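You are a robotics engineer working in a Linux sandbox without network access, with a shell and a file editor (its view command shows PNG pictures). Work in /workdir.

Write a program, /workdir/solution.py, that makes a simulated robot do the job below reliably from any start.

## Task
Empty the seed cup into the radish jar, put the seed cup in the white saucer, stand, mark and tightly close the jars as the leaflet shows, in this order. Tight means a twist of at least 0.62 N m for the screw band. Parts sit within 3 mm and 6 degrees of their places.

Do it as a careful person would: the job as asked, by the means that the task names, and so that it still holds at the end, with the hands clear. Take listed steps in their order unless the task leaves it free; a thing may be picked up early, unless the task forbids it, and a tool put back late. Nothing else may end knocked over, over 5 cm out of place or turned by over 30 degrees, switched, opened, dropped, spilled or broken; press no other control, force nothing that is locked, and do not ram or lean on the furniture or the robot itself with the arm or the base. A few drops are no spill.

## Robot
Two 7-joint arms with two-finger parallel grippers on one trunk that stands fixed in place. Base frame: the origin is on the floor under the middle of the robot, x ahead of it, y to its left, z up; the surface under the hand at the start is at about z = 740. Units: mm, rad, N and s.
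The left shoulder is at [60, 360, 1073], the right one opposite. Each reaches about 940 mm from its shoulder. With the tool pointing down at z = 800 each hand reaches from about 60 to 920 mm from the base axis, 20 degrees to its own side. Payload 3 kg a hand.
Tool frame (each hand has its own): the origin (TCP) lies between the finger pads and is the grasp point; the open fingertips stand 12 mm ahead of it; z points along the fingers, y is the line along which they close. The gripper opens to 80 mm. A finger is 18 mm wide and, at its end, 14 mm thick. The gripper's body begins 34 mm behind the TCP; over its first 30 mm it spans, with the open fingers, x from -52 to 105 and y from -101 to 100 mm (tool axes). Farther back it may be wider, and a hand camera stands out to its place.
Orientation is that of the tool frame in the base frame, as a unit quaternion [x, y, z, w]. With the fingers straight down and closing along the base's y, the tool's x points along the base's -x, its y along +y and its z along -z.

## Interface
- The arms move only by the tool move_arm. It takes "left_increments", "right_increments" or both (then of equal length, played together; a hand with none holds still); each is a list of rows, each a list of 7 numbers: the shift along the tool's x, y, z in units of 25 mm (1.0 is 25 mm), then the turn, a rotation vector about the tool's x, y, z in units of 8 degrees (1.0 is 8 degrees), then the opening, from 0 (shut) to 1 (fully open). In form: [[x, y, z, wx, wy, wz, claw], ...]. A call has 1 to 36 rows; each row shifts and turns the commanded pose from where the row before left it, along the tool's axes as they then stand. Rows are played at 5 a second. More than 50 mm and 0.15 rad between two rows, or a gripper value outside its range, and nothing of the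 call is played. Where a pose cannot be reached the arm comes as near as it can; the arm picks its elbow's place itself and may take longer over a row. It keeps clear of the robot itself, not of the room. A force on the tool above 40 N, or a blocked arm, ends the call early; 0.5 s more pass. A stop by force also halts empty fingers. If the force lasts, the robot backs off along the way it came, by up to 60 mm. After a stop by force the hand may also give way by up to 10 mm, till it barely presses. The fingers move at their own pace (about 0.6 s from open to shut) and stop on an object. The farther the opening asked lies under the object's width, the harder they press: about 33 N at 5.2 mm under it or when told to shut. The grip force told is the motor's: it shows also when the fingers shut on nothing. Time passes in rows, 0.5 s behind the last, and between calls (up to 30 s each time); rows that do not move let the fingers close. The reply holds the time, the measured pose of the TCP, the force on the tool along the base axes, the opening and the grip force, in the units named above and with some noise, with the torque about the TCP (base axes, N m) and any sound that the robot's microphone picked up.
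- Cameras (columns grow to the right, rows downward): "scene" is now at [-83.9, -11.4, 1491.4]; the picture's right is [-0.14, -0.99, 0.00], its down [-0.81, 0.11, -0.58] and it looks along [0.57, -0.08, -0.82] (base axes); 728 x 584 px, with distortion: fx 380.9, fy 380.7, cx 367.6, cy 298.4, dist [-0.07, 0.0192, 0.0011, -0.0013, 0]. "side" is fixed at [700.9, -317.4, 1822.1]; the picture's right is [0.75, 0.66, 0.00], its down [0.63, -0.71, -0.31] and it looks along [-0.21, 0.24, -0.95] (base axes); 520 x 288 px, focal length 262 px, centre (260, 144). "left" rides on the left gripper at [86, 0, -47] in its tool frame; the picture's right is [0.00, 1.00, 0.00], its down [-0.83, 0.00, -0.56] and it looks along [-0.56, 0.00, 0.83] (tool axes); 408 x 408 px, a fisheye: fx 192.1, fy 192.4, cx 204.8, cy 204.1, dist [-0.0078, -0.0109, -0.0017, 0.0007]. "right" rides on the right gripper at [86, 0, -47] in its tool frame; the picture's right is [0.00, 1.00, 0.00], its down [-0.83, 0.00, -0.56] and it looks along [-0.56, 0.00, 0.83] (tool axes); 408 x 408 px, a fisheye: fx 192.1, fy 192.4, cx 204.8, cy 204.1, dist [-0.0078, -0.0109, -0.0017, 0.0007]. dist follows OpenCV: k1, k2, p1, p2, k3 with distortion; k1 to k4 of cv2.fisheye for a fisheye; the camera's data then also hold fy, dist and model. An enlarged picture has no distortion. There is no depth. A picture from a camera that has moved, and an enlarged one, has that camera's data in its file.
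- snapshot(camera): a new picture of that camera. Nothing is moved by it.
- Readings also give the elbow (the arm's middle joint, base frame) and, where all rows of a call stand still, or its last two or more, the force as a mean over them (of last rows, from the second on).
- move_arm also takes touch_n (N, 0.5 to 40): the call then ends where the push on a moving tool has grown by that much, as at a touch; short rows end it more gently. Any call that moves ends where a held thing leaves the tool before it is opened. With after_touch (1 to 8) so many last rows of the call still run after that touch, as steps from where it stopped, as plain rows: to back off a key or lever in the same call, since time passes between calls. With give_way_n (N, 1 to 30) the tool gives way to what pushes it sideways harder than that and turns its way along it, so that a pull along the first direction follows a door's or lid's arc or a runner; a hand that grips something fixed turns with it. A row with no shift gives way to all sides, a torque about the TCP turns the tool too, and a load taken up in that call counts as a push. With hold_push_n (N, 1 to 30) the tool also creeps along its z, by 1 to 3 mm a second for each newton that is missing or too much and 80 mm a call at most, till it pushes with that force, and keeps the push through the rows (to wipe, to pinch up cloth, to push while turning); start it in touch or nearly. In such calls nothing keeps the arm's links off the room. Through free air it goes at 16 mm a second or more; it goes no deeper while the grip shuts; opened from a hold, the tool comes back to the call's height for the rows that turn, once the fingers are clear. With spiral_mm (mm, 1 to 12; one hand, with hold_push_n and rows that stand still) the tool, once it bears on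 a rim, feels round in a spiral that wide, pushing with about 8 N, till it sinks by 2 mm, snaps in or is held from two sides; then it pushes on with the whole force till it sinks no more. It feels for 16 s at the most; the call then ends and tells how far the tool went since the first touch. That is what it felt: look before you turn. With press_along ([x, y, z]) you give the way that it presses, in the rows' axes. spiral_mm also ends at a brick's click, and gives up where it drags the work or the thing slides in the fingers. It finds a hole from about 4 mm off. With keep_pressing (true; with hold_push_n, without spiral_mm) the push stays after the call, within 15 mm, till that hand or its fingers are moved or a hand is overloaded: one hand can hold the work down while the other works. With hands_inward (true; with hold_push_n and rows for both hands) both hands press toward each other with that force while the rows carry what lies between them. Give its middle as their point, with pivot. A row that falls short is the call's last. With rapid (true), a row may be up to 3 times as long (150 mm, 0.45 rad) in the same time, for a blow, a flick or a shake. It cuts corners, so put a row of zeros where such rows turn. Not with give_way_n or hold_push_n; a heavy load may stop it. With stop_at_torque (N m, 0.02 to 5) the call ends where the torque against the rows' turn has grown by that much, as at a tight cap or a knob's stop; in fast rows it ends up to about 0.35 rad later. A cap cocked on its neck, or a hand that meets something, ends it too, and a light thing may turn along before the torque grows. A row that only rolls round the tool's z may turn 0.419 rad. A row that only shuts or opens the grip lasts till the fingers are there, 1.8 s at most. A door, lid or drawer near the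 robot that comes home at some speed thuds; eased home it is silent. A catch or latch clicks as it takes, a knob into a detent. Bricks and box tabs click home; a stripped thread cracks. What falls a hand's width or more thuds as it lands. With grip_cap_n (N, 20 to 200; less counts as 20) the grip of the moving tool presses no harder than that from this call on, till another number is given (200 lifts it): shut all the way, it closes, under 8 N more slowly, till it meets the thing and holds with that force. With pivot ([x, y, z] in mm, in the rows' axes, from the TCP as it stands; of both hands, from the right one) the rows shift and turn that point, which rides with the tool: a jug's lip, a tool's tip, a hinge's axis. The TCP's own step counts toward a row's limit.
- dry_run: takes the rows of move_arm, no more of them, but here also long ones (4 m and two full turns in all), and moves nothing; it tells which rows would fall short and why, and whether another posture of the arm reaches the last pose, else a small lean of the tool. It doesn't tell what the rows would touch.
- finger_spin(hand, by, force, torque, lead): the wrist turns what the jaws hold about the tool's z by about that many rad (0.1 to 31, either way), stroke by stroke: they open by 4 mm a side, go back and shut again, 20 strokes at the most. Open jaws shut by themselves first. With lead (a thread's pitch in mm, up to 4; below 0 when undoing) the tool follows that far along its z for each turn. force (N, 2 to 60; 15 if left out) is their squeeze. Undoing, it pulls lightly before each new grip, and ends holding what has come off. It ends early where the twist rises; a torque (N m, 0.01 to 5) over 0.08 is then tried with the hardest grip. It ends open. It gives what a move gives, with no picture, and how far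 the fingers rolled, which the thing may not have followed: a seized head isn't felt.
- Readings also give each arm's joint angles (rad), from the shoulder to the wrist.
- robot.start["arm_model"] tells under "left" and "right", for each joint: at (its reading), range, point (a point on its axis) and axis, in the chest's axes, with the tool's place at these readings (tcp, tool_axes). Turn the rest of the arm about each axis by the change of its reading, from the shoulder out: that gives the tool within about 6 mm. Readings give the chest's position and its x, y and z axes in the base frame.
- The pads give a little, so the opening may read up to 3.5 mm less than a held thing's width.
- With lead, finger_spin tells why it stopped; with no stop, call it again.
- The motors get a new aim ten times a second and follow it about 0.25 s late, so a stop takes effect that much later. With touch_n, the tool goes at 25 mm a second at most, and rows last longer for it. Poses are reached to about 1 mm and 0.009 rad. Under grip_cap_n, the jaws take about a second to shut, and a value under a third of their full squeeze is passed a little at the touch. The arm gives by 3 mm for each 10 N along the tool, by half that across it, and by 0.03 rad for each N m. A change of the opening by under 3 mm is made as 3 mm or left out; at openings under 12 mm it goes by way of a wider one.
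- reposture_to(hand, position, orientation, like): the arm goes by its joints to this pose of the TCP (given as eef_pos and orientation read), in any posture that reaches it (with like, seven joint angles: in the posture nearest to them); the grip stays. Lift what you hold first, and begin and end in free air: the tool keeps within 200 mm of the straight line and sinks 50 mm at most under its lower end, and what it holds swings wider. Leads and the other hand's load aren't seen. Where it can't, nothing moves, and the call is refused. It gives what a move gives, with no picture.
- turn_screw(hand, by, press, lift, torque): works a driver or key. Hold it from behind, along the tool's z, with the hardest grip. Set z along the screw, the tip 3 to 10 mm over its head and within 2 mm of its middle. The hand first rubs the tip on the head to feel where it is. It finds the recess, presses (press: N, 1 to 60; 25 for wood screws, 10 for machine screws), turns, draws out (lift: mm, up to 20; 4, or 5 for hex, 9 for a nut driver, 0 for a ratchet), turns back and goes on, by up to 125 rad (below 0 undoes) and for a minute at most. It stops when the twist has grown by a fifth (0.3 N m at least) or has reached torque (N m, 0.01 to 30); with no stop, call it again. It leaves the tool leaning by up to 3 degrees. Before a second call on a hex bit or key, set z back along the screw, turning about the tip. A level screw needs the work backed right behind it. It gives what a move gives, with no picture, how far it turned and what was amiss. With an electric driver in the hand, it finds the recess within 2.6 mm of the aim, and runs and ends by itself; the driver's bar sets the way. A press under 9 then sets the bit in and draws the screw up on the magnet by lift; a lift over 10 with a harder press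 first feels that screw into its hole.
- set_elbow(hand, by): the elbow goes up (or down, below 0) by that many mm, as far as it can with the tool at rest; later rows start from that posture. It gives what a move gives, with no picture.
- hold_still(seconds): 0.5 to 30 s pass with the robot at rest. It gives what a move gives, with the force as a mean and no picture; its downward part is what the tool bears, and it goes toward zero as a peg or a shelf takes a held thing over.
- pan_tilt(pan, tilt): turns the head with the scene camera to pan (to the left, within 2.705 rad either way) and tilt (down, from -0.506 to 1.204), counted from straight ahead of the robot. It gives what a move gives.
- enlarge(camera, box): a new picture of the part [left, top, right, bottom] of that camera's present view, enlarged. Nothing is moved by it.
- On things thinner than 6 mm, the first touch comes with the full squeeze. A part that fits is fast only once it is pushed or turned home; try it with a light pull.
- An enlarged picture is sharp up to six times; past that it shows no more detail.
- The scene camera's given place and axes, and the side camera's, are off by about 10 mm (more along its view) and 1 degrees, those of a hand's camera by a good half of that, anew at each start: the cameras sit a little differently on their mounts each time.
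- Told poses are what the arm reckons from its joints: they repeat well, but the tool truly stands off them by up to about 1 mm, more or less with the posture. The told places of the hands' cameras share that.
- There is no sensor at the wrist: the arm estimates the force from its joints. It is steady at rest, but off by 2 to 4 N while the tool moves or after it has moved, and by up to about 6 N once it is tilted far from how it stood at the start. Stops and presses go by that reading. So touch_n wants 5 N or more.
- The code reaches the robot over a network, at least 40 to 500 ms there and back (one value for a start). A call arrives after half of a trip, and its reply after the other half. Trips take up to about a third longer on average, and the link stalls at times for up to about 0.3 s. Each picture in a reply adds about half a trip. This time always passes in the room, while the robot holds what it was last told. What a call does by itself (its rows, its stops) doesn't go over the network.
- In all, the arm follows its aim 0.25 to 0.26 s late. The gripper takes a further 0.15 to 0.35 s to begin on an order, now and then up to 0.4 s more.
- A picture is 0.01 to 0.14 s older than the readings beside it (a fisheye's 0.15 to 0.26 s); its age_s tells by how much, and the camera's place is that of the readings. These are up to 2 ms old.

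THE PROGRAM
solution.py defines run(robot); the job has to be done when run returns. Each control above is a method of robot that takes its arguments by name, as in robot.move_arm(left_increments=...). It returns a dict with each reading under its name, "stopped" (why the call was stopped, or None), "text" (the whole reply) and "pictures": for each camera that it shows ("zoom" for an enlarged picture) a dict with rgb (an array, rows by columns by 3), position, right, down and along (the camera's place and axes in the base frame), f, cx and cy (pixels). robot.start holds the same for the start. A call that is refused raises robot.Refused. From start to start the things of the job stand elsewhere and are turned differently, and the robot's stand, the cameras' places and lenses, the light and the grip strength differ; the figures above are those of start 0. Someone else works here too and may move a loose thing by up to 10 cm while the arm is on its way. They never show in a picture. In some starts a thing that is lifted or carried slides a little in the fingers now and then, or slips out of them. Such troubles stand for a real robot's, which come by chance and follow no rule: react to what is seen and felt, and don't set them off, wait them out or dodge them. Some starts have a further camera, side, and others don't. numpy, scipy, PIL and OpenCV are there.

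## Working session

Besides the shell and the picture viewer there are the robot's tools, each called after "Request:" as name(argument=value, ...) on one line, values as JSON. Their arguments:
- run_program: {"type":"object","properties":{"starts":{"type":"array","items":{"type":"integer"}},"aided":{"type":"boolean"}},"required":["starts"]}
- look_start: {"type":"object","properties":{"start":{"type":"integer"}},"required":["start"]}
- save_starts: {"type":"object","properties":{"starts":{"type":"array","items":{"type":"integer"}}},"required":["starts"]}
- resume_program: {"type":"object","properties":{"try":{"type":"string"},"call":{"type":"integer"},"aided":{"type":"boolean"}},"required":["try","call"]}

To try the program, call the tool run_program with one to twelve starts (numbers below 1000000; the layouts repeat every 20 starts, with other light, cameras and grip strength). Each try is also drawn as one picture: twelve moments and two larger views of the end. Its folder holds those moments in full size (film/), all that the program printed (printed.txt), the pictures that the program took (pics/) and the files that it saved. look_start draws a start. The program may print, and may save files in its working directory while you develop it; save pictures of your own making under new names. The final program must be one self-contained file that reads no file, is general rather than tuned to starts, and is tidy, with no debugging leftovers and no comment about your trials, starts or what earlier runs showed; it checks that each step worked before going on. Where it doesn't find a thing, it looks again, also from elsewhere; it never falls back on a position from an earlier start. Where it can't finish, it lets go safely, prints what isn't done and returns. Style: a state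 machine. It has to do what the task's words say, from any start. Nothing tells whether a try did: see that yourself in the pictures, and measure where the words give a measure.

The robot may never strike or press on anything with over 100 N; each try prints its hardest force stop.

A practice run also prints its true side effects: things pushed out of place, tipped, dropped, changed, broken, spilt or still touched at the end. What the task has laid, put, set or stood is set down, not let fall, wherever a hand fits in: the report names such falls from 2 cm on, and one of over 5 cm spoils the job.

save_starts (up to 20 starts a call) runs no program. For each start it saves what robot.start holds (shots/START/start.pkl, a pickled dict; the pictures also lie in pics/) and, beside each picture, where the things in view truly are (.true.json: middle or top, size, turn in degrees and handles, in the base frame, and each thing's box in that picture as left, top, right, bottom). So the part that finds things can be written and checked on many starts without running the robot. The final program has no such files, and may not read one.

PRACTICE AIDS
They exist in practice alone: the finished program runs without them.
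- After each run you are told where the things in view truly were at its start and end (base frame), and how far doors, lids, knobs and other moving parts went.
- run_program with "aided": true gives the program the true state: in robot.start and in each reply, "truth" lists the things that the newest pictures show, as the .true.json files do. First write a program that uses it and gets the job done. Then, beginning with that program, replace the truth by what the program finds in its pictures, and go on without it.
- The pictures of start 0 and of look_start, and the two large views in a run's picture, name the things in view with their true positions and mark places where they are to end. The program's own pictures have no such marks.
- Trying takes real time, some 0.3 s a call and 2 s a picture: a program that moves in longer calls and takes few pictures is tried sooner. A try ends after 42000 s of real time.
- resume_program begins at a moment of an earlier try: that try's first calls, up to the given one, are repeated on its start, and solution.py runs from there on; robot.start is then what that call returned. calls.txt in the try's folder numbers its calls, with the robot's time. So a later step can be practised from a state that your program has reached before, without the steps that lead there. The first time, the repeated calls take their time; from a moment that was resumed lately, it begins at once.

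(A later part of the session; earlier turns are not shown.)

```bash
cd /workdir && cat src/70_work.py
```

```text
# ---------------------------------------------------------------- looking, taking and putting

# For each kind: the TCP's height over its foot, the gap when it is held, the opening round it, the grip's limit.
GRIP = {"cup": (24, 38.5, 54, 20), "jar": (98, 48.8, 66, 200), "closed jar": (110, 55.5, 69, 200),
        "stand": (27, 26.5, 42, 200), "screen": (18.5, 47.5, 62, 20), "band": (18, 55.5, 69, 200),
        "marker": (40, 44, 58, 20)}
HEIGHT_DOUBT = {"cup": 4.0, "saucer": 4.0, "jar": 8.0, "closed jar": 3.0, "screen": 3.0, "band": 2.0, "marker": 9.0}
SPARE = 11.0  # how much the fingers open to let go
SLIDE = 16.0  # how far a load may have slid down in the fingers
PROBES = 20  # how often a load is lowered in search of its seat
CLEAR_SCORE = 0.35  # the least score of an outline that is there


def next_probe(landings, yaw, pitch):
    """The offset nearest to the deepest landings that was not tried lately.

    The search is widest across the fingers, where a load sits least surely.
    """
    landings = np.array(landings)
    middle = landings[landings[:, 2] < landings[:, 2].min() + 2.5, :2].mean(0)
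    steps = np.arange(-8, 8.1, 0.25)
    own = lattice(steps, steps, [0])[:, :2]
    spots = middle + own[np.argsort(np.hypot(0.6 * own[:, 0], own[:, 1]))] @ heading(np.array([yaw, yaw + 90]))
    apart = np.linalg.norm(spots[:, None] - landings[-10:, :2], axis=2).min(1)
    return spots[np.argmax(apart > pitch)]


class Worker:
    """Both hands and what they know of the scene."""

    def __init__(self, robot):
        self.robot = robot
        self.left, self.right = self.hands = Hand(robot, "left"), Hand(robot, "right")
        self.scene = Scene(robot)

    # ------------------------------------------------------------ moving about

    def options(self, hand, *goals, cost=0.0, without=(), opening=None, after=None, height=None, margin=5.0):
        """Ways to some of the goals, best first; after = (way, joints) plans on from another way's end."""
        start, joints = (after[0][-1], after[1]) if after else (hand.goal, hand.joints)
        ways = routes(start, *goals, height=height or CARRY + max(hand.hang - 12, 0))
        shape = hand_shape(opening or (hand.width + SPARE if hand.held else hand.opening))
        return rank_ways(hand.arm, joints, ways, cost, shape, self.scene.blocks(hand.held, *without), margin)

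    def plan(self, hand, what, search, *arguments, **options):
        """The best way that a search finds: from where the hand is, or else by way of its home."""
        for way, _ in search(hand, *arguments, **options):
            return way
        for posture in (ELBOW_UP, ELBOW_OUT):
            for way, _ in search(hand, *arguments, after=([hand.home], posture), **options):
                self.park(hand, posture)
                return way
        raise Trouble(f"the {hand.name} hand has no free way to {what}")

    def travel(self, hand, corners):
        other = self.right if hand is self.left else self.left
        if other.goal[1] * other.side < 300:
            self.park(other)
        hand.go(*corners, **({"step": 30, "turn": 7} if hand.held else {"step": 48, "turn": 8.3}))

    def approach(self, hand, way):
        """Follows a way to its last pose but one, going down with care."""
        self.travel(hand, way[1:-2])
        hand.go(way[-2], step=5, touch_n=10)
        hand.trim(way[-2])

    @staticmethod
    def park(hand, posture=None):
        if np.abs(hand.goal - hand.home).max() > 1:
            hand.go(*routes(hand.goal, hand.home, height=1000)[0, 1:], step=30 if hand.held else 48, turn=8.3)
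        if posture is not None and np.abs(hand.joints - posture).max() > 0.1:
            hand.reposture(hand.home, posture)

    def park_both(self):
        for hand in sorted(self.hands, key=lambda hand: -hand.goal[2]):
            self.park(hand, None if hand.held else ELBOW_UP)

    # ------------------------------------------------------------ looking

    def look_round(self):
        """Finds the loose things with the head's camera, and with the hands' cameras where that fails."""
        scene = self.scene
        self.park_both()
        things = [thing for thing in scene.fixtures + scene.loose() if thing not in (self.left.held, self.right.held)]
        missing = scene.survey(scene.head_views(), things, by_head=True)
        missing = [thing for thing in missing if thing not in scene.fixtures or thing not in scene.known]
        if missing:
            missing = scene.survey([view for hand in self.hands for view in self.overlook(hand)], missing, by_head=False)
        unknown = [str(thing) for thing in missing if thing not in scene.known]
        if unknown:
            raise Trouble("not in sight: " + ", ".join(unknown))

    def overlook(self, hand):
        """Pictures of the hand's half of the table."""
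        if hand.held:
            return []
        hand.go(pose((450, 270 * hand.side), 1100, 0), step=48)
        hand.rest(2)
        views = [hand.look(lattice([x - 145, x + 145], hand.side * (y + np.array([-160, 160])), [TABLE, TABLE + 70]))
                 for x in (530, 800) for y in (130, 420)]
        self.park(hand)
        return views

    def hover(self, hand, xy, z, prefer=None):
        """Takes the hand's camera straight over a place."""
        height = max(z + LOOK + hand.lens_at[2], CARRY + max(hand.hang - 12, 0))
        goals = pose(xy - (tool_axes(hand.yaws, 0) @ hand.lens_at)[:, :2], height, hand.yaws)
        cost = 0.0 if prefer is None else abs(hand.yaws - prefer) / 60
        self.travel(hand, self.plan(hand, "a view", self.options, goals, cost=cost)[1:])
        hand.rest(2)

    def sight(self, hand, kind, xy, z, turn=None, within=8.0):
        """Score, place, turn and height of an outline near a place, as seen from where the hand is."""
        outline = TOP_VIEW[kind]
        span = np.abs(outline[0]).max() + within + 4
        view = hand.look_at(xy, z, span)
        chart = Closeup(view.without_shading() if kind == "marker" else view, xy, span)
        score, xy, turn, scale = chart.fit(z, outline, turn, within)
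        top = view.at + (lifted(xy, z) - view.at) / scale
        return score, top[:2], turn, top[2]

    def measure(self, hand, kind, xy, z, turn=None, prefer=None, within=20.0):
        """Place, turn and height of an outline that should be near a place, as seen from straight above."""
        for _ in range(3):
            self.hover(hand, xy, z, prefer)
            score, xy, turn, height = self.sight(hand, kind, xy, z, turn, within)
            if score < CLEAR_SCORE:
                break
            if np.linalg.norm(xy - (hand.at + hand.axes @ hand.lens_at)[:2]) < 7:
                return xy, turn, height
            within, prefer = 8.0, hand.goal[3]
        raise Trouble(f"no {kind} is seen where it was")

    def locate(self, hand, thing, prefer=None):
        """Measures a thing's place, and tells whether it stands as high as was thought."""
        turn = thing.turn if thing.kind == "marker" else None
        within = 18 + 2 * self.scene.doubt(thing)
        try:
            xy, turn, height = self.measure(hand, thing.kind, thing.xy, thing.top, turn, prefer, within)
        except Trouble:
            thing.placed = False
            raise
        thing.turn = turn or 0.0
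        self.scene.correct(thing, xy)
        if abs(height - thing.top) < HEIGHT_DOUBT[thing.kind]:
            return True
        thing.foot = max(height - HEIGHT[thing.kind], self.scene.ground(xy, thing))
        return False

    def confirm(self, hand, thing):
        """Makes sure that a round thing is still where it was measured, now that the hand is close."""
        kind, z = ("label", thing.foot + LABEL_TOP) if thing.kind == "jar" else (thing.kind, thing.top)
        score, xy, _, _ = self.sight(hand, kind, thing.xy, z)
        if score > CLEAR_SCORE and np.linalg.norm(xy - thing.xy) < 4:
            return
        close, before = hand.goal, thing.xy
        self.locate(hand, thing, close[3])
        if np.linalg.norm(thing.xy - before) > 2.5:
            raise Trouble(f"the {thing} has moved")
        self.approach(hand, routes(hand.goal, close, close, height=hand.goal[2])[0])

    def calibrate(self, hand):
        """Finds how the hand's camera sits on its mount, from views of one round thing."""
        things = [self.scene.saucer] if hand is self.left else list(self.scene.bands.values())
        thing = min(things, key=lambda thing: np.linalg.norm(thing.xy - hand.home[:2]))
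        hand.mount, sights, z = np.zeros(6), [], thing.top
        outline, xy, within = TOP_VIEW[thing.kind], thing.xy, 25 + 2 * self.scene.doubt(thing)
        radius = np.abs(outline[0]).max()
        for yaw, rise in ((-30, 100), (-30, 0), (150, 0), (150, 100)):
            yaw *= -hand.side
            goal = pose(xy + hand.lens_at[0] * heading(yaw), CARRY + 5 + rise, yaw)
            self.travel(hand, self.plan(hand, "a view", self.options, goal)[1:])
            hand.rest(2)
            view = hand.look_at(xy, z, radius + within + 4)
            score, found, _, scale = Closeup(view, xy, radius + within + 4).fit(z, outline, None, within)
            if score < CLEAR_SCORE:
                raise Trouble(f"the {thing} is not seen where it was")
            sights.append((view, view.project(lifted(found + scale * radius * heading(np.arange(0, 360, 90)), z))))
            if len(sights) == 1:
                xy, within = found, 30.0

        def errors(guess):
            misses = []
            for view, pixels in sights:
                points = view.corrected(guess[:6]).meet(pixels, z)
                middle = points.mean(0)
                misses += [*(middle - guess[6:]) / 0.3, (np.linalg.norm(points - middle, axis=1).mean() - radius) / 0.1]
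            return np.array([*misses, *guess[:3] / 5, *guess[3:6] / 0.6])

        solution = least_squares(errors, [0, 0, 0, 0, 0, 0, *xy])
        if np.abs(solution.fun[:-6]).max() > 5:
            raise Trouble(f"the views of the {thing} disagree")
        hand.mount = solution.x[:6]
        self.scene.correct(thing, solution.x[6:])

    # ------------------------------------------------------------ taking

    @staticmethod
    def check_gap(hand, width, what):
        if abs(hand.gap - width) > 3:
            raise Trouble(f"the {hand.name} fingers are {hand.gap:.0f} mm apart, not on the {what}")

    @staticmethod
    def postures(hand):
        """Yaws and leans for a grip from above."""
        return [grid.ravel() for grid in np.meshgrid(hand.yaws, [0.0, 20.0, -20.0])]

    def grasps(self, hand, thing, yaws, lean=0.0, xy=None, hang=None, **options):
        """Ways that bring the open fingers round a thing."""
        usual, _, opening, _ = GRIP[thing.kind]
        goals = pose(thing.xy if xy is None else xy, thing.foot + (hang or usual), yaws, lean)
        return self.options(hand, at_height(goals, thing.top + 22), goals, opening=opening,
                            without=[thing, *self.scene.pile(thing.xy)], **options)

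    def take(self, hand, thing, way):
        """Follows a way down to a thing, grips it and lifts it a little."""
        _, width, hand.opening, limit = GRIP[thing.kind]
        self.approach(hand, way)
        if thing.kind in RADIUS:
            self.confirm(hand, thing)
        if hand.move(way[-1], step=5, touch_n=8):
            raise Trouble(f"something is in the way of the fingers at the {thing}")
        hand.jaws(0, grip_cap_n=limit)
        hand.rest(2)
        self.check_gap(hand, width, thing)
        hand.held, hand.origin, hand.width, hand.hang = thing, way[-1], width, way[-1, 2] - thing.foot
        thing.placed = False
        hand.go(at_height(way[-1], way[-1, 2] + 15), step=5)
        self.check_gap(hand, width, thing)

    def fetch(self, hand, thing, yaws, lean=0.0, cost=0.0):
        """Measures a thing's place and takes it, unless the hand has it already."""
        if hand.held is thing:
            return
        if hand.strayed():
            self.park(hand, ELBOW_UP)
        for measured in (False, True):
            way = self.plan(hand, f"the {thing}", self.grasps, thing, yaws + thing.turn, lean, cost=cost + np.abs(lean) / 4)
            if not measured:
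                self.locate(hand, thing, way[-1, 3])
        self.take(hand, thing, way)

    # ------------------------------------------------------------ putting

    def seats(self, hand, xy, foot, yaws, lean=0.0, depth=SLIDE, hang=None, without=(), **options):
        """Ways that put the load's foot down at a place, the last part straight down over this depth."""
        goals = pose(xy, foot + (hang or hand.hang), yaws, lean)
        return self.options(hand, at_height(goals, goals[..., 2] + depth + 5), goals,
                            without=[*without, *self.scene.pile(xy)], **options)

    def lower(self, hand, way, slack=SLIDE, pitch=None):
        """Lowers the load to a way's end. Where it lands on the seat's edge, it is lifted and tried beside."""
        above, seat = way[-2:]
        landings = []
        while True:
            self.check_gap(hand, hand.width, hand.held)
            hand.move(at_height(hand.goal, seat[2] - 7), step=1.2, touch_n=5.5)
            self.check_gap(hand, hand.width, hand.held)
            landings.append(hand.at - seat[:3])
            if landings[-1][2] < -5.5:
                raise Trouble(f"nothing bears the {hand.held}")
            if landings[-1][2] < slack:
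                return
            if not pitch or len(landings) == PROBES:
                raise Trouble(f"the {hand.held} stops {landings[-1][2]:.0f} mm over its seat")
            hand.go(at_height(hand.goal, above[2]), step=5)
            hand.trim(above + [*next_probe(landings, seat[3], pitch), 0, 0, 0])

    def carry(self, hand, xy, foot, yaws, slack=SLIDE, pitch=None, onto=None, **options):
        """Brings the load to rest at a place."""
        way = self.plan(hand, f"the {hand.held}'s place", self.seats, xy, foot, yaws, hand.origin[4], **options)
        self.approach(hand, way)
        if onto:
            self.confirm(hand, onto)
        self.lower(hand, way, slack, pitch)

    @staticmethod
    def let_go(hand, xy, foot):
        """Opens the fingers and draws them up from the load, which now rests at this place."""
        hand.jaws(hand.width + SPARE)
        hand.unload().rests_at(xy, foot)
        hand.go(at_height(hand.goal, hand.goal[2] + 30), step=15)

    def put_back(self, hand):
        """Returns the load to where it was taken."""
        thing, origin = hand.held, hand.origin
        yaws = hand.yaws if thing.kind in RADIUS else origin[3]
        self.carry(hand, origin[:2], thing.foot, yaws, pitch=1.5, depth=WELL_DEPTH, margin=2.0,
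                   cost=abs(yaws - origin[3]) / 30)
        self.let_go(hand, thing.xy, thing.foot)
```

```bash
cd /workdir && cat src/80_job.py
```

```text
# ---------------------------------------------------------------- the job

CUP_LEAN, MARKER_LEAN = -50.0, 34.0
# The cup's tilt, the height of its lip over the jar's rim, and how far the lip stays short of the jar's axis.
POUR = ((0, 46, 12), (22, 34, 11), (45, 22, 10), (62, 14, 10), (80, 8, 9), (105, 7, 7), (130, 6, 5))
SAUCER_FLOOR = 4.0
JAR_TOP = WELL_FLOOR + HEIGHT["jar"]
SCREEN_FOOT, BAND_LOOSE, BAND_HOME = JAR_TOP - 6, JAR_TOP - 5, JAR_TOP - 11
STROKE = 250.0  # how far the wrist turns a band in one go
STATION = pose((620, 0), 1085, 105)  # where one hand holds a jar's band while the other holds its body
READY = pose((670, 400), 1100, -75)  # from where that other hand comes
TIGHT, SURELY_TIGHT, AMPLY_TIGHT = 0.62, 0.75, 0.9  # N m
TRIES = 5


def marker_yaw(holder):
    """The yaw at which the right hand faces a marker, or the stand's slots."""
    return wrap(holder.turn - 60) + 60


class Job(Worker):
    """A state machine: each state does one step and checks it; after trouble it looks round and tries again."""

    def __init__(self, robot):
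        super().__init__(robot)
        self.band_offset = np.zeros(2)  # by how much the last band's seat lay beside the measured place

        def each(*steps):
            return [(name.format(seed), partial(action, seed)) for seed in SEEDS for name, action in steps]

        self.states = [("find the things", self.look_round),
                       ("set up the left camera", partial(self.calibrate, self.left)),
                       ("empty the seed cup into the radish jar", self.empty_cup),
                       ("put the seed cup in the saucer", self.set_cup),
                       ("set up the right camera", partial(self.calibrate, self.right)),
                       ("bring the stand within reach", self.ready_stand),
                       *each(("stand the {} jar", self.stand_jar)),
                       *each(("put a screen on the {} jar", self.fit_screen)),
                       *each(("put a band on the {} jar", self.fit_band)),
                       *each(("mark the {} jar", self.mark_jar)),
                       *each(("tighten the {} jar", self.tighten), ("stand the {} jar back", self.stand_jar)),
                       *each(("check the {} marker", self.mark_jar)),
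                       ("check the seed cup", self.set_cup),
                       ("take the hands away", self.park_both)]

    def run(self):
        state, failures = 0, 0
        while state < len(self.states) and failures < TRIES:
            name, action = self.states[state]
            try:
                if failures:
                    self.free_hands()
                    self.look_round()
                action()
                state, failures = state + 1, 0
            except (Trouble, self.robot.Refused) as trouble:
                print(f"Trying to {name}: {trouble}")
                failures += 1
        if failures:
            self.give_up()
            print("Not done: " + "; ".join(name for name, _ in self.states[state:]))
        else:
            print("Done.")

    def sits(self, hand, thing):
        """Whether a thing has been put in its place and is seen to stand there."""
        return thing.placed and self.locate(hand, thing)

    def leave(self, hand, xy, foot):
        """Lets go of the load at its last place, and checks that it sits there."""
        thing = hand.held
        thing.placed = True
        self.let_go(hand, xy, foot)
        if not self.sits(hand, thing):
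            raise Trouble(f"the {thing} does not sit right")

    # ------------------------------------------------------------ making room

    def shift(self, thing, helps):
        """Moves a jar or the cup to a free place at which the test holds; tells whether there is one."""
        hand, before = self.left, (thing.xy, thing.foot)
        if hand.held is not thing and not first(self.grasps(hand, thing, *self.postures(hand))):
            return False
        for xy in self.scene.free_places(thing):
            foot = self.scene.ground(xy, thing)
            thing.xy, thing.foot = xy, foot
            good = helps()
            thing.xy, thing.foot = before
            if good:
                self.fetch(hand, thing, *self.postures(hand))
                self.carry(hand, xy, foot, hand.yaws)
                self.let_go(hand, xy, foot)
                return True
        return False

    def clear_round(self, thing):
        """Moves the nearest jar away from a thing."""
        def distance(jar):
            return np.linalg.norm(jar.xy - thing.xy)

        for jar in sorted(self.scene.jars.values(), key=distance):
            if jar is not thing and not jar.placed and distance(jar) < 170 and self.shift(jar, lambda: distance(jar) > 190):
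                return
        raise Trouble(f"there is no way to make room at the {thing}")

    # ------------------------------------------------------------ the seed cup

    def pours(self, hand, **options):
        """Ways that tip the cup over the radish jar, with its lip close over the mouth.

        While the cup is still nearly upright the hand may swing round it, to stay within reach.
        """
        jar, goals = self.scene.jars["radish"], []
        last, swings = (grid.ravel() for grid in np.meshgrid(hand.yaws, [0, 45, -45, 90, -90]))
        for tip, over, before in POUR:
            yaws = last + swings * max(1 - tip / 45, 0)
            lip = RADIUS["cup"] * heading(-tip) + (HEIGHT["cup"] - GRIP["cup"][0]) * heading(90 - tip)
            goals.append(pose(jar.xy + (before + lip[0]) * heading(yaws), jar.top + over - lip[1], yaws, CUP_LEAN + tip))
        return self.options(hand, *goals, without=[jar, self.scene.cup], opening=GRIP["cup"][1], height=CARRY + 15,
                            cost=abs(swings) / 90, **options)

    def cup_pick(self, to_pour=True):
        """A way to grip the cup from the side, from which it can then be poured."""
        hand = self.left
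        for pick in islice(self.grasps(hand, self.scene.cup, hand.yaws, CUP_LEAN), 3):
            if not to_pour or first(self.pours(hand, after=pick)):
                return pick
        return None

    def take_cup(self):
        hand, cup, jar = self.left, self.scene.cup, self.scene.jars["radish"]
        for _ in range(4):
            if self.cup_pick():
                self.locate(hand, jar)
                self.locate(hand, cup)
                self.look_round()
                for thing in (jar, cup):
                    if not thing.measured:
                        self.locate(hand, thing)
            pick = self.cup_pick()
            if pick:
                return self.take(hand, cup, pick[0])
            if self.cup_pick(to_pour=False):
                self.shift(jar, self.cup_pick) or self.clear_round(jar)
            else:
                self.shift(cup, partial(self.cup_pick, to_pour=False)) or self.clear_round(cup)
        raise Trouble("there is no room to take the cup for pouring")

    def seed_left(self, hand):
        """The share of the upright cup's floor that shows dark specks."""
        middle, foot = hand.at[:2], hand.at[2] - hand.hang
        chart = Closeup(hand.look_at(middle, foot + HEIGHT["cup"], 30), middle, 20, 0.25)
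        red = cv2.GaussianBlur(chart.layer(foot + 2)[..., 0], (0, 0), 1.0)
        specks = cv2.morphologyEx(red, cv2.MORPH_BLACKHAT, np.ones((13, 13), np.uint8))
        return np.mean(specks[chart.near(middle, 12)] > 0.3)

    def check_cup(self, hand):
        """Makes sure that the cup's rim is where the grip should hold it."""
        rim = hand.at[2] - hand.hang + HEIGHT["cup"]
        score, xy, _, height = self.sight(hand, "cup", hand.at[:2], rim)
        if score < CLEAR_SCORE or np.linalg.norm(xy - hand.at[:2]) > 4.5 or abs(height - rim) > HEIGHT_DOUBT["cup"]:
            raise Trouble("the cup has slid in the fingers")

    def empty_cup(self):
        hand, jar = self.left, self.scene.jars["radish"]
        if hand.held is not self.scene.cup:
            self.take_cup()
        way = self.plan(hand, "pour", self.pours)
        hand.go(*way[1:4], step=20, turn=5)
        hand.rest(2)
        score, xy, _, _ = self.sight(hand, "jar", jar.xy, jar.top)
        if score < CLEAR_SCORE / 2 or np.linalg.norm(xy - jar.xy) > 5:
            raise Trouble("the radish jar is not under the cup")
        for _ in range(3):
            self.check_cup(hand)
            hand.go(*way[4:6], turn=5)
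            hand.go(*way[6:], turn=1.5)
            hand.rest(8)
            hand.go(*way[-2:2:-1], turn=7)
            hand.rest(2)
            if self.seed_left(hand) < 0.03:
                return
        raise Trouble("seed is left in the cup")

    def cup_in_saucer(self):
        hand, saucer, cup = self.left, self.scene.saucer, self.scene.cup
        if not self.sits(hand, cup):
            return False
        score, middle, _, _ = self.sight(hand, "saucer", cup.xy, saucer.top, within=15.0)
        return score > CLEAR_SCORE and np.linalg.norm(cup.xy - middle) < 2.3

    def set_cup(self):
        hand, saucer, cup = self.left, self.scene.saucer, self.scene.cup
        if self.cup_in_saucer():
            return

        def reachable(lean):
            return first(self.seats(hand, saucer.xy, saucer.foot + SAUCER_FLOOR, hand.yaws, lean, hang=GRIP["cup"][0],
                                    without=[cup], opening=GRIP["cup"][1] + SPARE))

        def from_above():
            return first(self.grasps(hand, cup, hand.yaws))

        if not hand.held and not from_above():
            self.fetch(hand, cup, hand.yaws, CUP_LEAN)
        if hand.held and not reachable(hand.origin[4]):
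            self.shift(cup, from_above)
        while not hand.held and not reachable(0.0):
            self.clear_round(saucer)
        self.fetch(hand, cup, hand.yaws)
        self.locate(hand, saucer)
        self.carry(hand, saucer.xy, saucer.foot + SAUCER_FLOOR, hand.yaws, onto=saucer)
        cup.placed = saucer.placed = True
        self.let_go(hand, saucer.xy, saucer.foot + SAUCER_FLOOR)
        if not self.cup_in_saucer():
            raise Trouble("the cup is not in the middle of the saucer")

    # ------------------------------------------------------------ the stand and the jars

    def locate_stand(self, hand):
        stand = self.scene.stand
        self.hover(hand, stand.xy, STAND_TOP + 100)
        chart = Closeup(hand.look_at(stand.xy, STAND_TOP, 150), stand.xy, 170, 0.8)
        shape = joined([in_a_row(ring(WELL_RADIUS), 14), in_a_row(TOP_VIEW["slot"], -42)])
        score, xy, turn, _ = chart.fit(STAND_TOP, shape, stand.turn, 15 + 2 * self.scene.doubt(stand))
        if score < 0.7 * CLEAR_SCORE:
            raise Trouble("the stand is not seen where it was")
        stand.turn = turn
        self.scene.correct(stand, xy)

    def workable(self, stand):
        """Whether both hands can do their work with the stand in this place and the jars in it."""
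        scene, hand = self.scene, self.right
        wells = np.array([stand.well(seed) for seed in SEEDS])
        if max(arm.stretch(pose(wells, JAR_TOP, 0)).max() for arm in (self.left.arm, hand.arm)) > 692:
            return False
        blocks = scene.blocks(scene.stand, *scene.parts) + stand.blocks()
        spins = pose(wells[:, None], JAR_TOP - 8, np.arange(0, 360, 30))
        if hand_room(spins, hand_shape(70), blocks).min() < 12:
            return False
        blocks += [(*well, 0, 0, 0, RADIUS["jar"], BAND_HOME + HEIGHT["band"]) for well in wells]
        hang, _, opening, _ = GRIP["marker"]
        picks = np.array([pose(marker.xy, marker.foot + hang, marker.turn, MARKER_LEAN) for marker in scene.markers.values()])
        if hand_room(picks, hand_shape(opening + 16), blocks).min() < 8:
            return False
        ways = routes(hand.home, [pose(stand.slot(seed), WELL_FLOOR + hang, marker_yaw(stand), MARKER_LEAN) for seed in SEEDS])
        return any(len(list(rank_ways(hand.arm, posture, ways, 0.0, hand_shape(opening), blocks, 7.0, 0.22))) == len(ways)
                   for posture in (ELBOW_UP, ELBOW_OUT))

    def stand_places(self):
        """Free places for the stand at which it can be worked on, the nearest first."""
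        scene, stand = self.scene, self.scene.stand
        spots = lattice(np.arange(520, 760, 15.0), np.arange(-90, 106, 15.0), np.arange(-90, 91, 15.0))
        cost = np.linalg.norm(spots[:, :2] - stand.xy, axis=1) + abs(wrap(spots[:, 2] - stand.turn)) + abs(spots[:, 2]) / 2
        for x, y, turn in spots[np.argsort(cost)]:
            edge = laid(box(*STAND_HALF), (x, y), turn)[0][::8]
            if scene.free(np.vstack([edge, edge / 2 + (x / 2, y / 2)]), stand).min() > 14:
                place = Thing("stand", (x, y), turn)
                if self.workable(place):
                    yield place

    def stand_moves(self):
        """Hands, their ways to the web between two wells and on, and the places at which that leaves the stand."""
        stand = self.scene.stand
        hang, _, opening, _ = GRIP["stand"]
        for place in islice(self.stand_places(), 12):
            for hand, left in product(self.hands, (43, -43)):
                for pick in self.grasps(hand, stand, stand.turn + np.arange(-360, 361, 180), xy=stand.spot(14, left)):
                    yaw = pick[0][-1, 3] + wrap(place.turn - stand.turn)
                    for way, _ in self.seats(hand, place.spot(14, left), TABLE, yaw, hang=hang, after=pick,
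                                             without=[stand], opening=opening):
                        yield hand, pick[0], way, place

    def ready_stand(self):
        stand = self.scene.stand
        self.locate_stand(self.right if stand.xy[1] < -30 else self.left)
        if self.workable(stand):
            return
        self.look_round()
        for jar in sorted(self.scene.jars.values(), key=lambda jar: jar.xy[1]):
            if jar.xy[1] < 200 and not first(self.stand_places()):
                self.shift(jar, lambda: jar.xy[1] > 250)
        move = first(self.stand_moves())
        if not move:
            raise Trouble("there is no way to bring the stand within reach")
        hand, pick, way, place = move
        self.take(hand, stand, pick)
        self.approach(hand, way)
        self.lower(hand, way)
        stand.turn = place.turn
        self.let_go(hand, place.xy, TABLE)
        self.locate_stand(hand)
        if np.linalg.norm(stand.xy - place.xy) > 6 or abs(stand.turn - place.turn) > 3:
            raise Trouble("the stand has not come to its place")

    def stand_jar(self, seed):
        stand, jar = self.scene.stand, self.scene.jars[seed]
        hand = self.left if jar.kind == "jar" else self.right
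        jar.placed = not hand.held and jar.foot == WELL_FLOOR and np.linalg.norm(jar.xy - stand.well(seed)) < 20
        if self.sits(hand, jar):
            return
        if not stand.measured:
            self.ready_stand()
        self.fetch(hand, jar, *self.postures(hand))
        xy, _, _ = self.measure(hand, "well", stand.well(seed), STAND_TOP, within=12)
        self.carry(hand, xy, WELL_FLOOR, hand.yaws, pitch=1.8, depth=WELL_DEPTH)
        stand.placed = True
        self.leave(hand, xy, WELL_FLOOR)

    # ------------------------------------------------------------ screens, bands and markers

    def fit_screen(self, seed):
        hand, jar, screen = self.right, self.scene.jars[seed], self.scene.screens[seed]
        if self.sits(hand, screen):
            return
        self.fetch(hand, screen, hand.yaws)
        self.locate(hand, jar)
        self.carry(hand, jar.xy, SCREEN_FOOT, hand.yaws, slack=3.0, pitch=1.2, depth=JAR_TOP - SCREEN_FOOT)
        self.leave(hand, jar.xy, SCREEN_FOOT)

    @staticmethod
    def stroke(hand, band):
        """Turns the gripped band on under a light push and winds the hand back; tells whether it has come down."""
        hand.roll(5, rate=1, hold_push_n=9)
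        before = hand.at[2]
        hand.roll(STROKE - 5, hold_push_n=9)
        descent = before - hand.at[2]
        band.foot = max(band.foot - descent, BAND_HOME)
        hand.jaws(GRIP["band"][2])
        hand.go(at_height(hand.goal, band.top + 27), step=15)
        hand.roll(-STROKE)
        return descent > 0.8

    def fit_band(self, seed):
        """Sets a band on and turns it down its thread until the jar turns along."""
        hand, screen, band = self.right, self.scene.screens[seed], self.scene.bands[seed]
        wound = bearing(screen.xy - hand.arm.points[1, :2]) + 180
        if band.placed:
            self.locate(hand, band, wound)
            hand.opening = GRIP["band"][2]
            self.approach(hand, self.plan(hand, "the band", self.grasps, band, wound))
        else:
            self.fetch(hand, band, hand.yaws)
            self.locate(hand, screen, wound)
            self.carry(hand, screen.xy + self.band_offset, BAND_LOOSE, wound, slack=3.0, pitch=1.0,
                       depth=screen.top - BAND_LOOSE)
            self.band_offset = hand.at[:2] - screen.xy
            hand.unload().rests_at(hand.at[:2], BAND_LOOSE)
            band.placed = True
            self.stroke(hand, band)
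        for _ in range(4):
            hand.trim(pose(band.xy, band.top + 22, wound))
            hand.go(pose(band.xy, band.top - 5, wound), step=5, touch_n=8)
            hand.jaws(0, grip_cap_n=200)
            self.check_gap(hand, GRIP["band"][1], band)
            if not self.stroke(hand, band):
                break
        band.foot = BAND_HOME
        if not self.locate(hand, band, wound):
            raise Trouble("the band is not down on the jar")
        self.scene.close(seed)

    def mark_jar(self, seed):
        hand, stand, marker = self.right, self.scene.stand, self.scene.markers[seed]
        if self.sits(hand, marker):
            return
        xy = marker.xy
        if np.linalg.norm(xy - stand.slot(seed)) > 20:
            xy, _, _ = self.measure(hand, "slot", stand.slot(seed), STAND_TOP, stand.turn, within=8)
        self.fetch(hand, marker, np.array([0.0, 180.0]), MARKER_LEAN)
        self.carry(hand, xy, WELL_FLOOR, marker_yaw(stand), pitch=1.2, depth=WELL_DEPTH, margin=2.0)
        marker.turn = stand.turn
        self.leave(hand, xy, WELL_FLOOR)

    # ------------------------------------------------------------ tightening

    def twist(self):
        """Twists the band against the other hand's hold, and gives the greatest twist that both hands felt."""
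        top, holder = self.right, self.left

        def felt():
            holder.read(top.reply)
            return (top.moment[2] - holder.moment[2]) / 2

        top.rest()
        slack, greatest = felt(), 0.0
        for _ in range(30):
            top.roll(2)
            greatest = max(greatest, felt() - slack)
            if greatest > AMPLY_TIGHT:
                break
        return greatest

    def hold_and_twist(self):
        """Holds the jar at the station with the left hand while the right one twists, with new grips if need be."""
        top, holder = self.right, self.left
        along = heading(STATION[3] + 180)
        hold = pose(STATION[:2] - 4 * along, STATION[2] - 88, STATION[3] - 180, 90)
        before = hold - [*(90 * along), 0, 0, 0]
        holder.opening = 80
        holder.go(READY, before, step=48, turn=8.3)
        try:
            holder.trim(hold - [*(45 * along), 0, 0, 0])
            if holder.move(hold, step=5, touch_n=8):
                raise Trouble("something is in the way of the fingers at the jar")
            holder.jaws(0, grip_cap_n=200)
            holder.rest()
            self.check_gap(holder, 56.5, "jar")
            greatest = self.twist()
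            for _ in range(4):
                if greatest > SURELY_TIGHT:
                    break
                top.jaws(GRIP["band"][2])
                top.trim(STATION)
                top.jaws(0)
                greatest = max(greatest, self.twist())
            return greatest
        finally:
            top.jaws(0)
            holder.jaws(80)
            holder.go(before, step=25)
            holder.go(READY, step=48, turn=8.3)

    def tighten(self, seed):
        """Lifts the jar by its band and twists that tight."""
        hand, jar = self.right, self.scene.jars[seed]
        self.fetch(hand, jar, hand.yaws, cost=abs(hand.yaws - STATION[3]) / 60)
        self.travel(hand, self.plan(hand, "the other hand", self.options, STATION)[1:])
        hand.trim(STATION)
        self.check_gap(hand, hand.width, jar)
        twist = self.hold_and_twist()
        if twist < TIGHT:
            raise Trouble(f"the twist was only {twist:.2f} N m")
        print(f"The {seed} jar's band took {twist:.2f} N m.")

    # ------------------------------------------------------------ trouble

    def free_hands(self):
        """Forgets a load that is lost, puts back one that is held, and opens the fingers."""
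        for hand in self.hands:
            hand.rest()
            if hand.held and abs(hand.gap - hand.width) > 3:
                hand.unload().measured = False
            if hand.held:
                self.put_back(hand)
            elif hand.opening == 0:
                hand.jaws(min(hand.gap + SPARE, 80))

    def set_down(self, hand):
        """Lowers a load where it came from till it touches, and lets go."""
        if hand.held:
            self.travel(hand, routes(hand.goal, hand.origin, height=CARRY + hand.hang)[0, 1:3])
            hand.move(at_height(hand.origin, hand.origin[2] - 10), step=4, touch_n=7)
            self.let_go(hand, hand.held.xy, hand.held.foot)

    def give_up(self):
        for action in (self.free_hands, *(partial(self.set_down, hand) for hand in self.hands), self.park_both):
            try:
                action()
            except (Trouble, self.robot.Refused) as trouble:
                print(f"Trying to let go: {trouble}")


def run(robot):
    Job(robot).run()
```

```bash
cd /workdir && cat dev/log.py dev/res.py dev/views.py dev/edit.py dev/e4.py build.py dev/ff.sh
```

```text
# ================= dev only
import builtins, pickle
LOG = open("log.txt", "w")
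def print(*a, **k):
    builtins.print(*a, file=LOG, flush=True)
    if str(a[0]).startswith(("Try", "Done", "Not done")): builtins.print(*[str(x)[:160] for x in a])
np.set_printoptions(precision=1, suppress=True, linewidth=200)
NAMES = {"jar": "jar", "cup": "seed cup", "saucer": "saucer", "screen": "screen", "band": "screw band", "marker": "marker", "stand": "stand", "well": None, "slot": None, "label": "jar", "closed jar": "screw band"}
PEEK = True


class Spy:
    def __init__(self, robot):
        self._r, self.truth, self.t, self.n = robot, robot.start.get("truth") or [], 0, 0
        self.start, self.Refused, self.pic = robot.start, robot.Refused, None

    def __getattr__(self, name):
        def call(**kw):
            reply = getattr(self._r, name)(**kw)
            self.n += 1
            self.t = reply.get("t", self.t)
            if reply.get("pictures"):
                self.truth, self.pic = reply.get("truth") or [], reply["pictures"].get("zoom")
            for l in reply["text"].split("\n"):
                if "sound" in l.lower() or "heard" in l.lower(): print(f"   [{self.n}] {l[:150]}")
            if reply.get("stopped") and "as was asked" not in str(reply["stopped"]): print(f"   [{self.n}] stopped: {reply['stopped'][:200]}")
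            return reply
        return call

    def true(self, kind, xy):
        c = [t for t in self.truth if NAMES[kind] and t["name"].endswith(NAMES[kind])]
        if not c: return None
        t = min(c, key=lambda t: np.linalg.norm(np.array((t.get("centre") or t["top"])[:2]) - xy))
        return np.array(t.get("centre") or t["top"], float), t.get("tilt"), t.get("yaw"), t.get("foot_top_z")


class LogJob(Job):
    def say(self, *a): print(f"[{self.robot.n} {self.robot.t:.0f}s]", *a, flush=True)

    def keep(self, tag, hand, **more):
        with open("views.pkl", "ab") as f:
            pickle.dump(dict(tag=tag, n=self.robot.n, pic=self.robot.pic, at=hand.at, axes=hand.axes, mount=hand.mount, goal=hand.goal, hang=hand.hang, origin=hand.origin, truth=self.robot.truth, **more), f)

    def peek(self, hand, what):
        if not PEEK or "truth" not in self.robot.start or hand.held.kind == "stand": return
        hand.look_at(hand.at[:2], hand.at[2] - (15 if hand.held.kind == "marker" else 0), 42)
        t = self.robot.true(hand.held.kind, hand.at[:2])
        self.keep(what, hand, kind=hand.held.kind, true=t)
        if t:
            d = t[0] - hand.at; own = heading(np.array([hand.goal[3], hand.goal[3] + 90])) @ d[:2]
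            self.say("  ", what, hand.held, "yaw", round(hand.goal[3]), "own", own, "dz", round(d[2], 1), "tilt", t[1], "gap", hand.gap, "grip", hand.reply[hand.name + "_finger_force"])

    def sight(self, hand, kind, xy, z, turn=None, within=8.0):
        out = super().sight(hand, kind, xy, z, turn, within)
        t = self.robot.true(kind, out[1])
        cam = hand.at + hand.axes @ hand.lens_at
        self.say("  sight", kind, f"h {cam[2] - z:.0f} aside {np.linalg.norm(cam[:2] - xy):.0f} score {out[0]:.2f}", out[1], "moved", out[1] - xy, "dz", round(out[3] - z, 1), "err", None if t is None else out[1] - t[0][:2], "tilt", t and t[1])
        self.keep("sight", hand, kind=kind, xy=xy, z=z, turn=turn, within=within, true=t)
        return out

    def calibrate(self, hand):
        super().calibrate(hand); self.say("  mount", hand.mount.round(2).tolist())

    def take(self, hand, thing, way):
        super().take(hand, thing, way); self.peek(hand, "took")

    def lower(self, hand, way, slack=SLIDE, pitch=None):
        self.peek(hand, "over"); move = hand.move
        def spy(*a, **k):
            r = move(*a, **k)
            if k.get("touch_n"): self.say("   landed", hand.at - way[-1, :3], "" if r else "no stop")
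            return r
        hand.move = spy
        try: super().lower(hand, way, slack, pitch)
        finally: del hand.move

    def seed_left(self, hand):
        r = super().seed_left(hand); self.say("  seed left", r); self.keep("seed", hand); return r

    def stroke(self, hand, band):
        f = band.foot; r = Job.stroke(hand, band); self.say("  stroke", round(f, 1), round(band.foot, 1), r); return r

    def twist(self):
        top, hold, roll, seq = self.right, self.left, self.right.roll, []
        def spy(*a, **k):
            r = roll(*a, **k); seq.append((top.moment[2], -top.reply["left_moment"][2])); return r
        top.roll = spy
        try: r = super().twist()
        finally: del top.roll
        self.say("  twist", round(r, 2), "grip", top.reply["right_finger_force"], top.reply["left_finger_force"], " ".join(f"{10 * a:.0f}/{10 * b:.0f}" for a, b in seq))
        return r

    def overlook(self, hand):
        self.say("  overlook", hand.name); return super().overlook(hand)


def run(robot):
    job = LogJob(Spy(robot))
    def logged(name, f):
        def g(): job.say(name); f()
        return g
    job.states = [(a, logged(a, b)) for a, b in job.states]
    job.run()
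    job.say("end")


# ================= dev only: resumed experiments
import pickle, builtins
np.set_printoptions(precision=2, suppress=True, linewidth=200)
class Resumed:
    def __init__(self, robot, layout):
        self._r, self.Refused = robot, robot.Refused
        base = pickle.load(open(f'/workdir/shots/{layout}/start.pkl', 'rb'))
        now = dict(robot.hold_still(seconds=0.5))
        pics = {h: robot.snapshot(camera=h)["pictures"][h] for h in ("left", "right")}
        self.start = {**base, **now, "pictures": pics, "arm_model": base["arm_model"]}
    def __getattr__(self, name): return getattr(self._r, name)
def truth(robot, hand, kind):
    r = robot.snapshot(camera=hand.name)
    c = [t for t in r.get("truth", []) if t["name"].endswith(kind)]
    if not c: return None
    t = min(c, key=lambda t: np.linalg.norm(np.array((t.get("centre") or t["top"])[:2]) - hand.at[:2]))
    return {k: v for k, v in t.items() if k not in ("size", "name", "box")}
import pickle, glob, numpy as np, cv2
def views(run):
    out=[]
    with open(f'/workdir/runs/{run}/views.pkl','rb') as f:
        while True:
            try: out.append(pickle.load(f))
            except EOFError: return out
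def sheet(items, name, cols, size=240):
    tiles=[]
    for label,rgb in items:
        t=cv2.resize(np.ascontiguousarray(rgb[...,::-1]),(size,size),interpolation=cv2.INTER_AREA)
        cv2.putText(t,label,(3,14),0,0.45,(0,0,0),3); cv2.putText(t,label,(3,14),0,0.45,(255,255,255),1); tiles.append(t)
    while len(tiles)%cols: tiles.append(np.zeros_like(tiles[0]))
    cv2.imwrite(f'/workdir/pics/{name}.png',np.vstack([np.hstack(tiles[k:k+cols]) for k in range(0,len(tiles),cols)]))
def sub(f, a, b, n=1):
    f={'H':'10_head','A':'20_arm','T':'30_things','S':'40_see','P':'50_plan','C':'60_scene','W':'70_work','J':'80_job'}.get(f) and '/workdir/src/'+{'H':'10_head','A':'20_arm','T':'30_things','S':'40_see','P':'50_plan','C':'60_scene','W':'70_work','J':'80_job'}[f]+'.py' or f
    s=open(f).read(); assert s.count(a)>=1, (f,a)
    if n==1: assert s.count(a)==1,(f,a,s.count(a))
    open(f,'w').write(s.replace(a,b))

def run(robot):
    robot = Resumed(robot, 13)
    job = Job(robot); top, holder = job.right, job.left
    top.goal[3] = -35; top.sync(); top.opening = 0; holder.goal[3] = -60; holder.sync()
    def show(tag):
        r = robot.enlarge(camera="right", box=[100, 240, 310, 380])
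        b = min([t for t in r["truth"] if t["name"].endswith("band")], key=lambda t: np.linalg.norm(np.array(t["centre"]) - top.at))
        print(tag, top.at, "F", top.force, "Mz", top.moment[2], "gap", top.gap, "band in hand", (np.array(b["centre"]) - top.at) @ top.axes, b.get("tilt"), (top.reply["stopped"] or "")[:40], flush=True)
        return abs(((np.array(b["centre"]) - top.at) @ top.axes)[1]) > 3.5
    top.jaws(69); show("open")
    top.play([[0, 0, 0.04, 0, 0, 0]] * 16); stuck = show("pushed")
    top.play([[0, 0, -0.16, 0, 0, 0]] * 5); top.sync(); show("relaxed")
    if not stuck: return
    top.jaws(0)
    top.go(at_height(top.goal, 1003), STATION, step=30, turn=7); top.trim(STATION); show("station")
    along = heading(STATION[3] + 180)
    hold = pose(STATION[:2] - 4 * along, STATION[2] - 86, STATION[3] - 180, 90)
    before = hold - [*(90 * along), 0, 0, 0]
    holder.opening = 80
    holder.go(READY, before, step=48, turn=8.3); holder.go(hold, step=8); holder.jaws(0, grip_cap_n=200); holder.rest(); print(holder.gap)
    for tag, act in (("open69", lambda: top.jaws(69)), ("open80", lambda: top.jaws(80)), ("open62", lambda: top.jaws(62)), ("roll", lambda: top.roll(30, rate=3)), ("open72", lambda: top.jaws(72))):
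        act(); top.rest(2); show(tag)
import sys, glob
parts = [open(f).read() for f in sorted(glob.glob('/workdir/src/*.py'))] + [open(f).read() for f in sys.argv[1:]]
open('/workdir/solution.py', 'w').write(''.join(parts).rstrip('\n') + '\n')
cd /workdir; python3 build.py
(OMP_NUM_THREADS=1 python3 dev/fake.py "range(0,20,2)" $1 > /tmp/a.txt 2>&1 & OMP_NUM_THREADS=1 python3 dev/fake.py "range(1,20,2)" $1 > /tmp/b.txt 2>&1; wait; cat /tmp/a.txt /tmp/b.txt | cut -c1-360)
```

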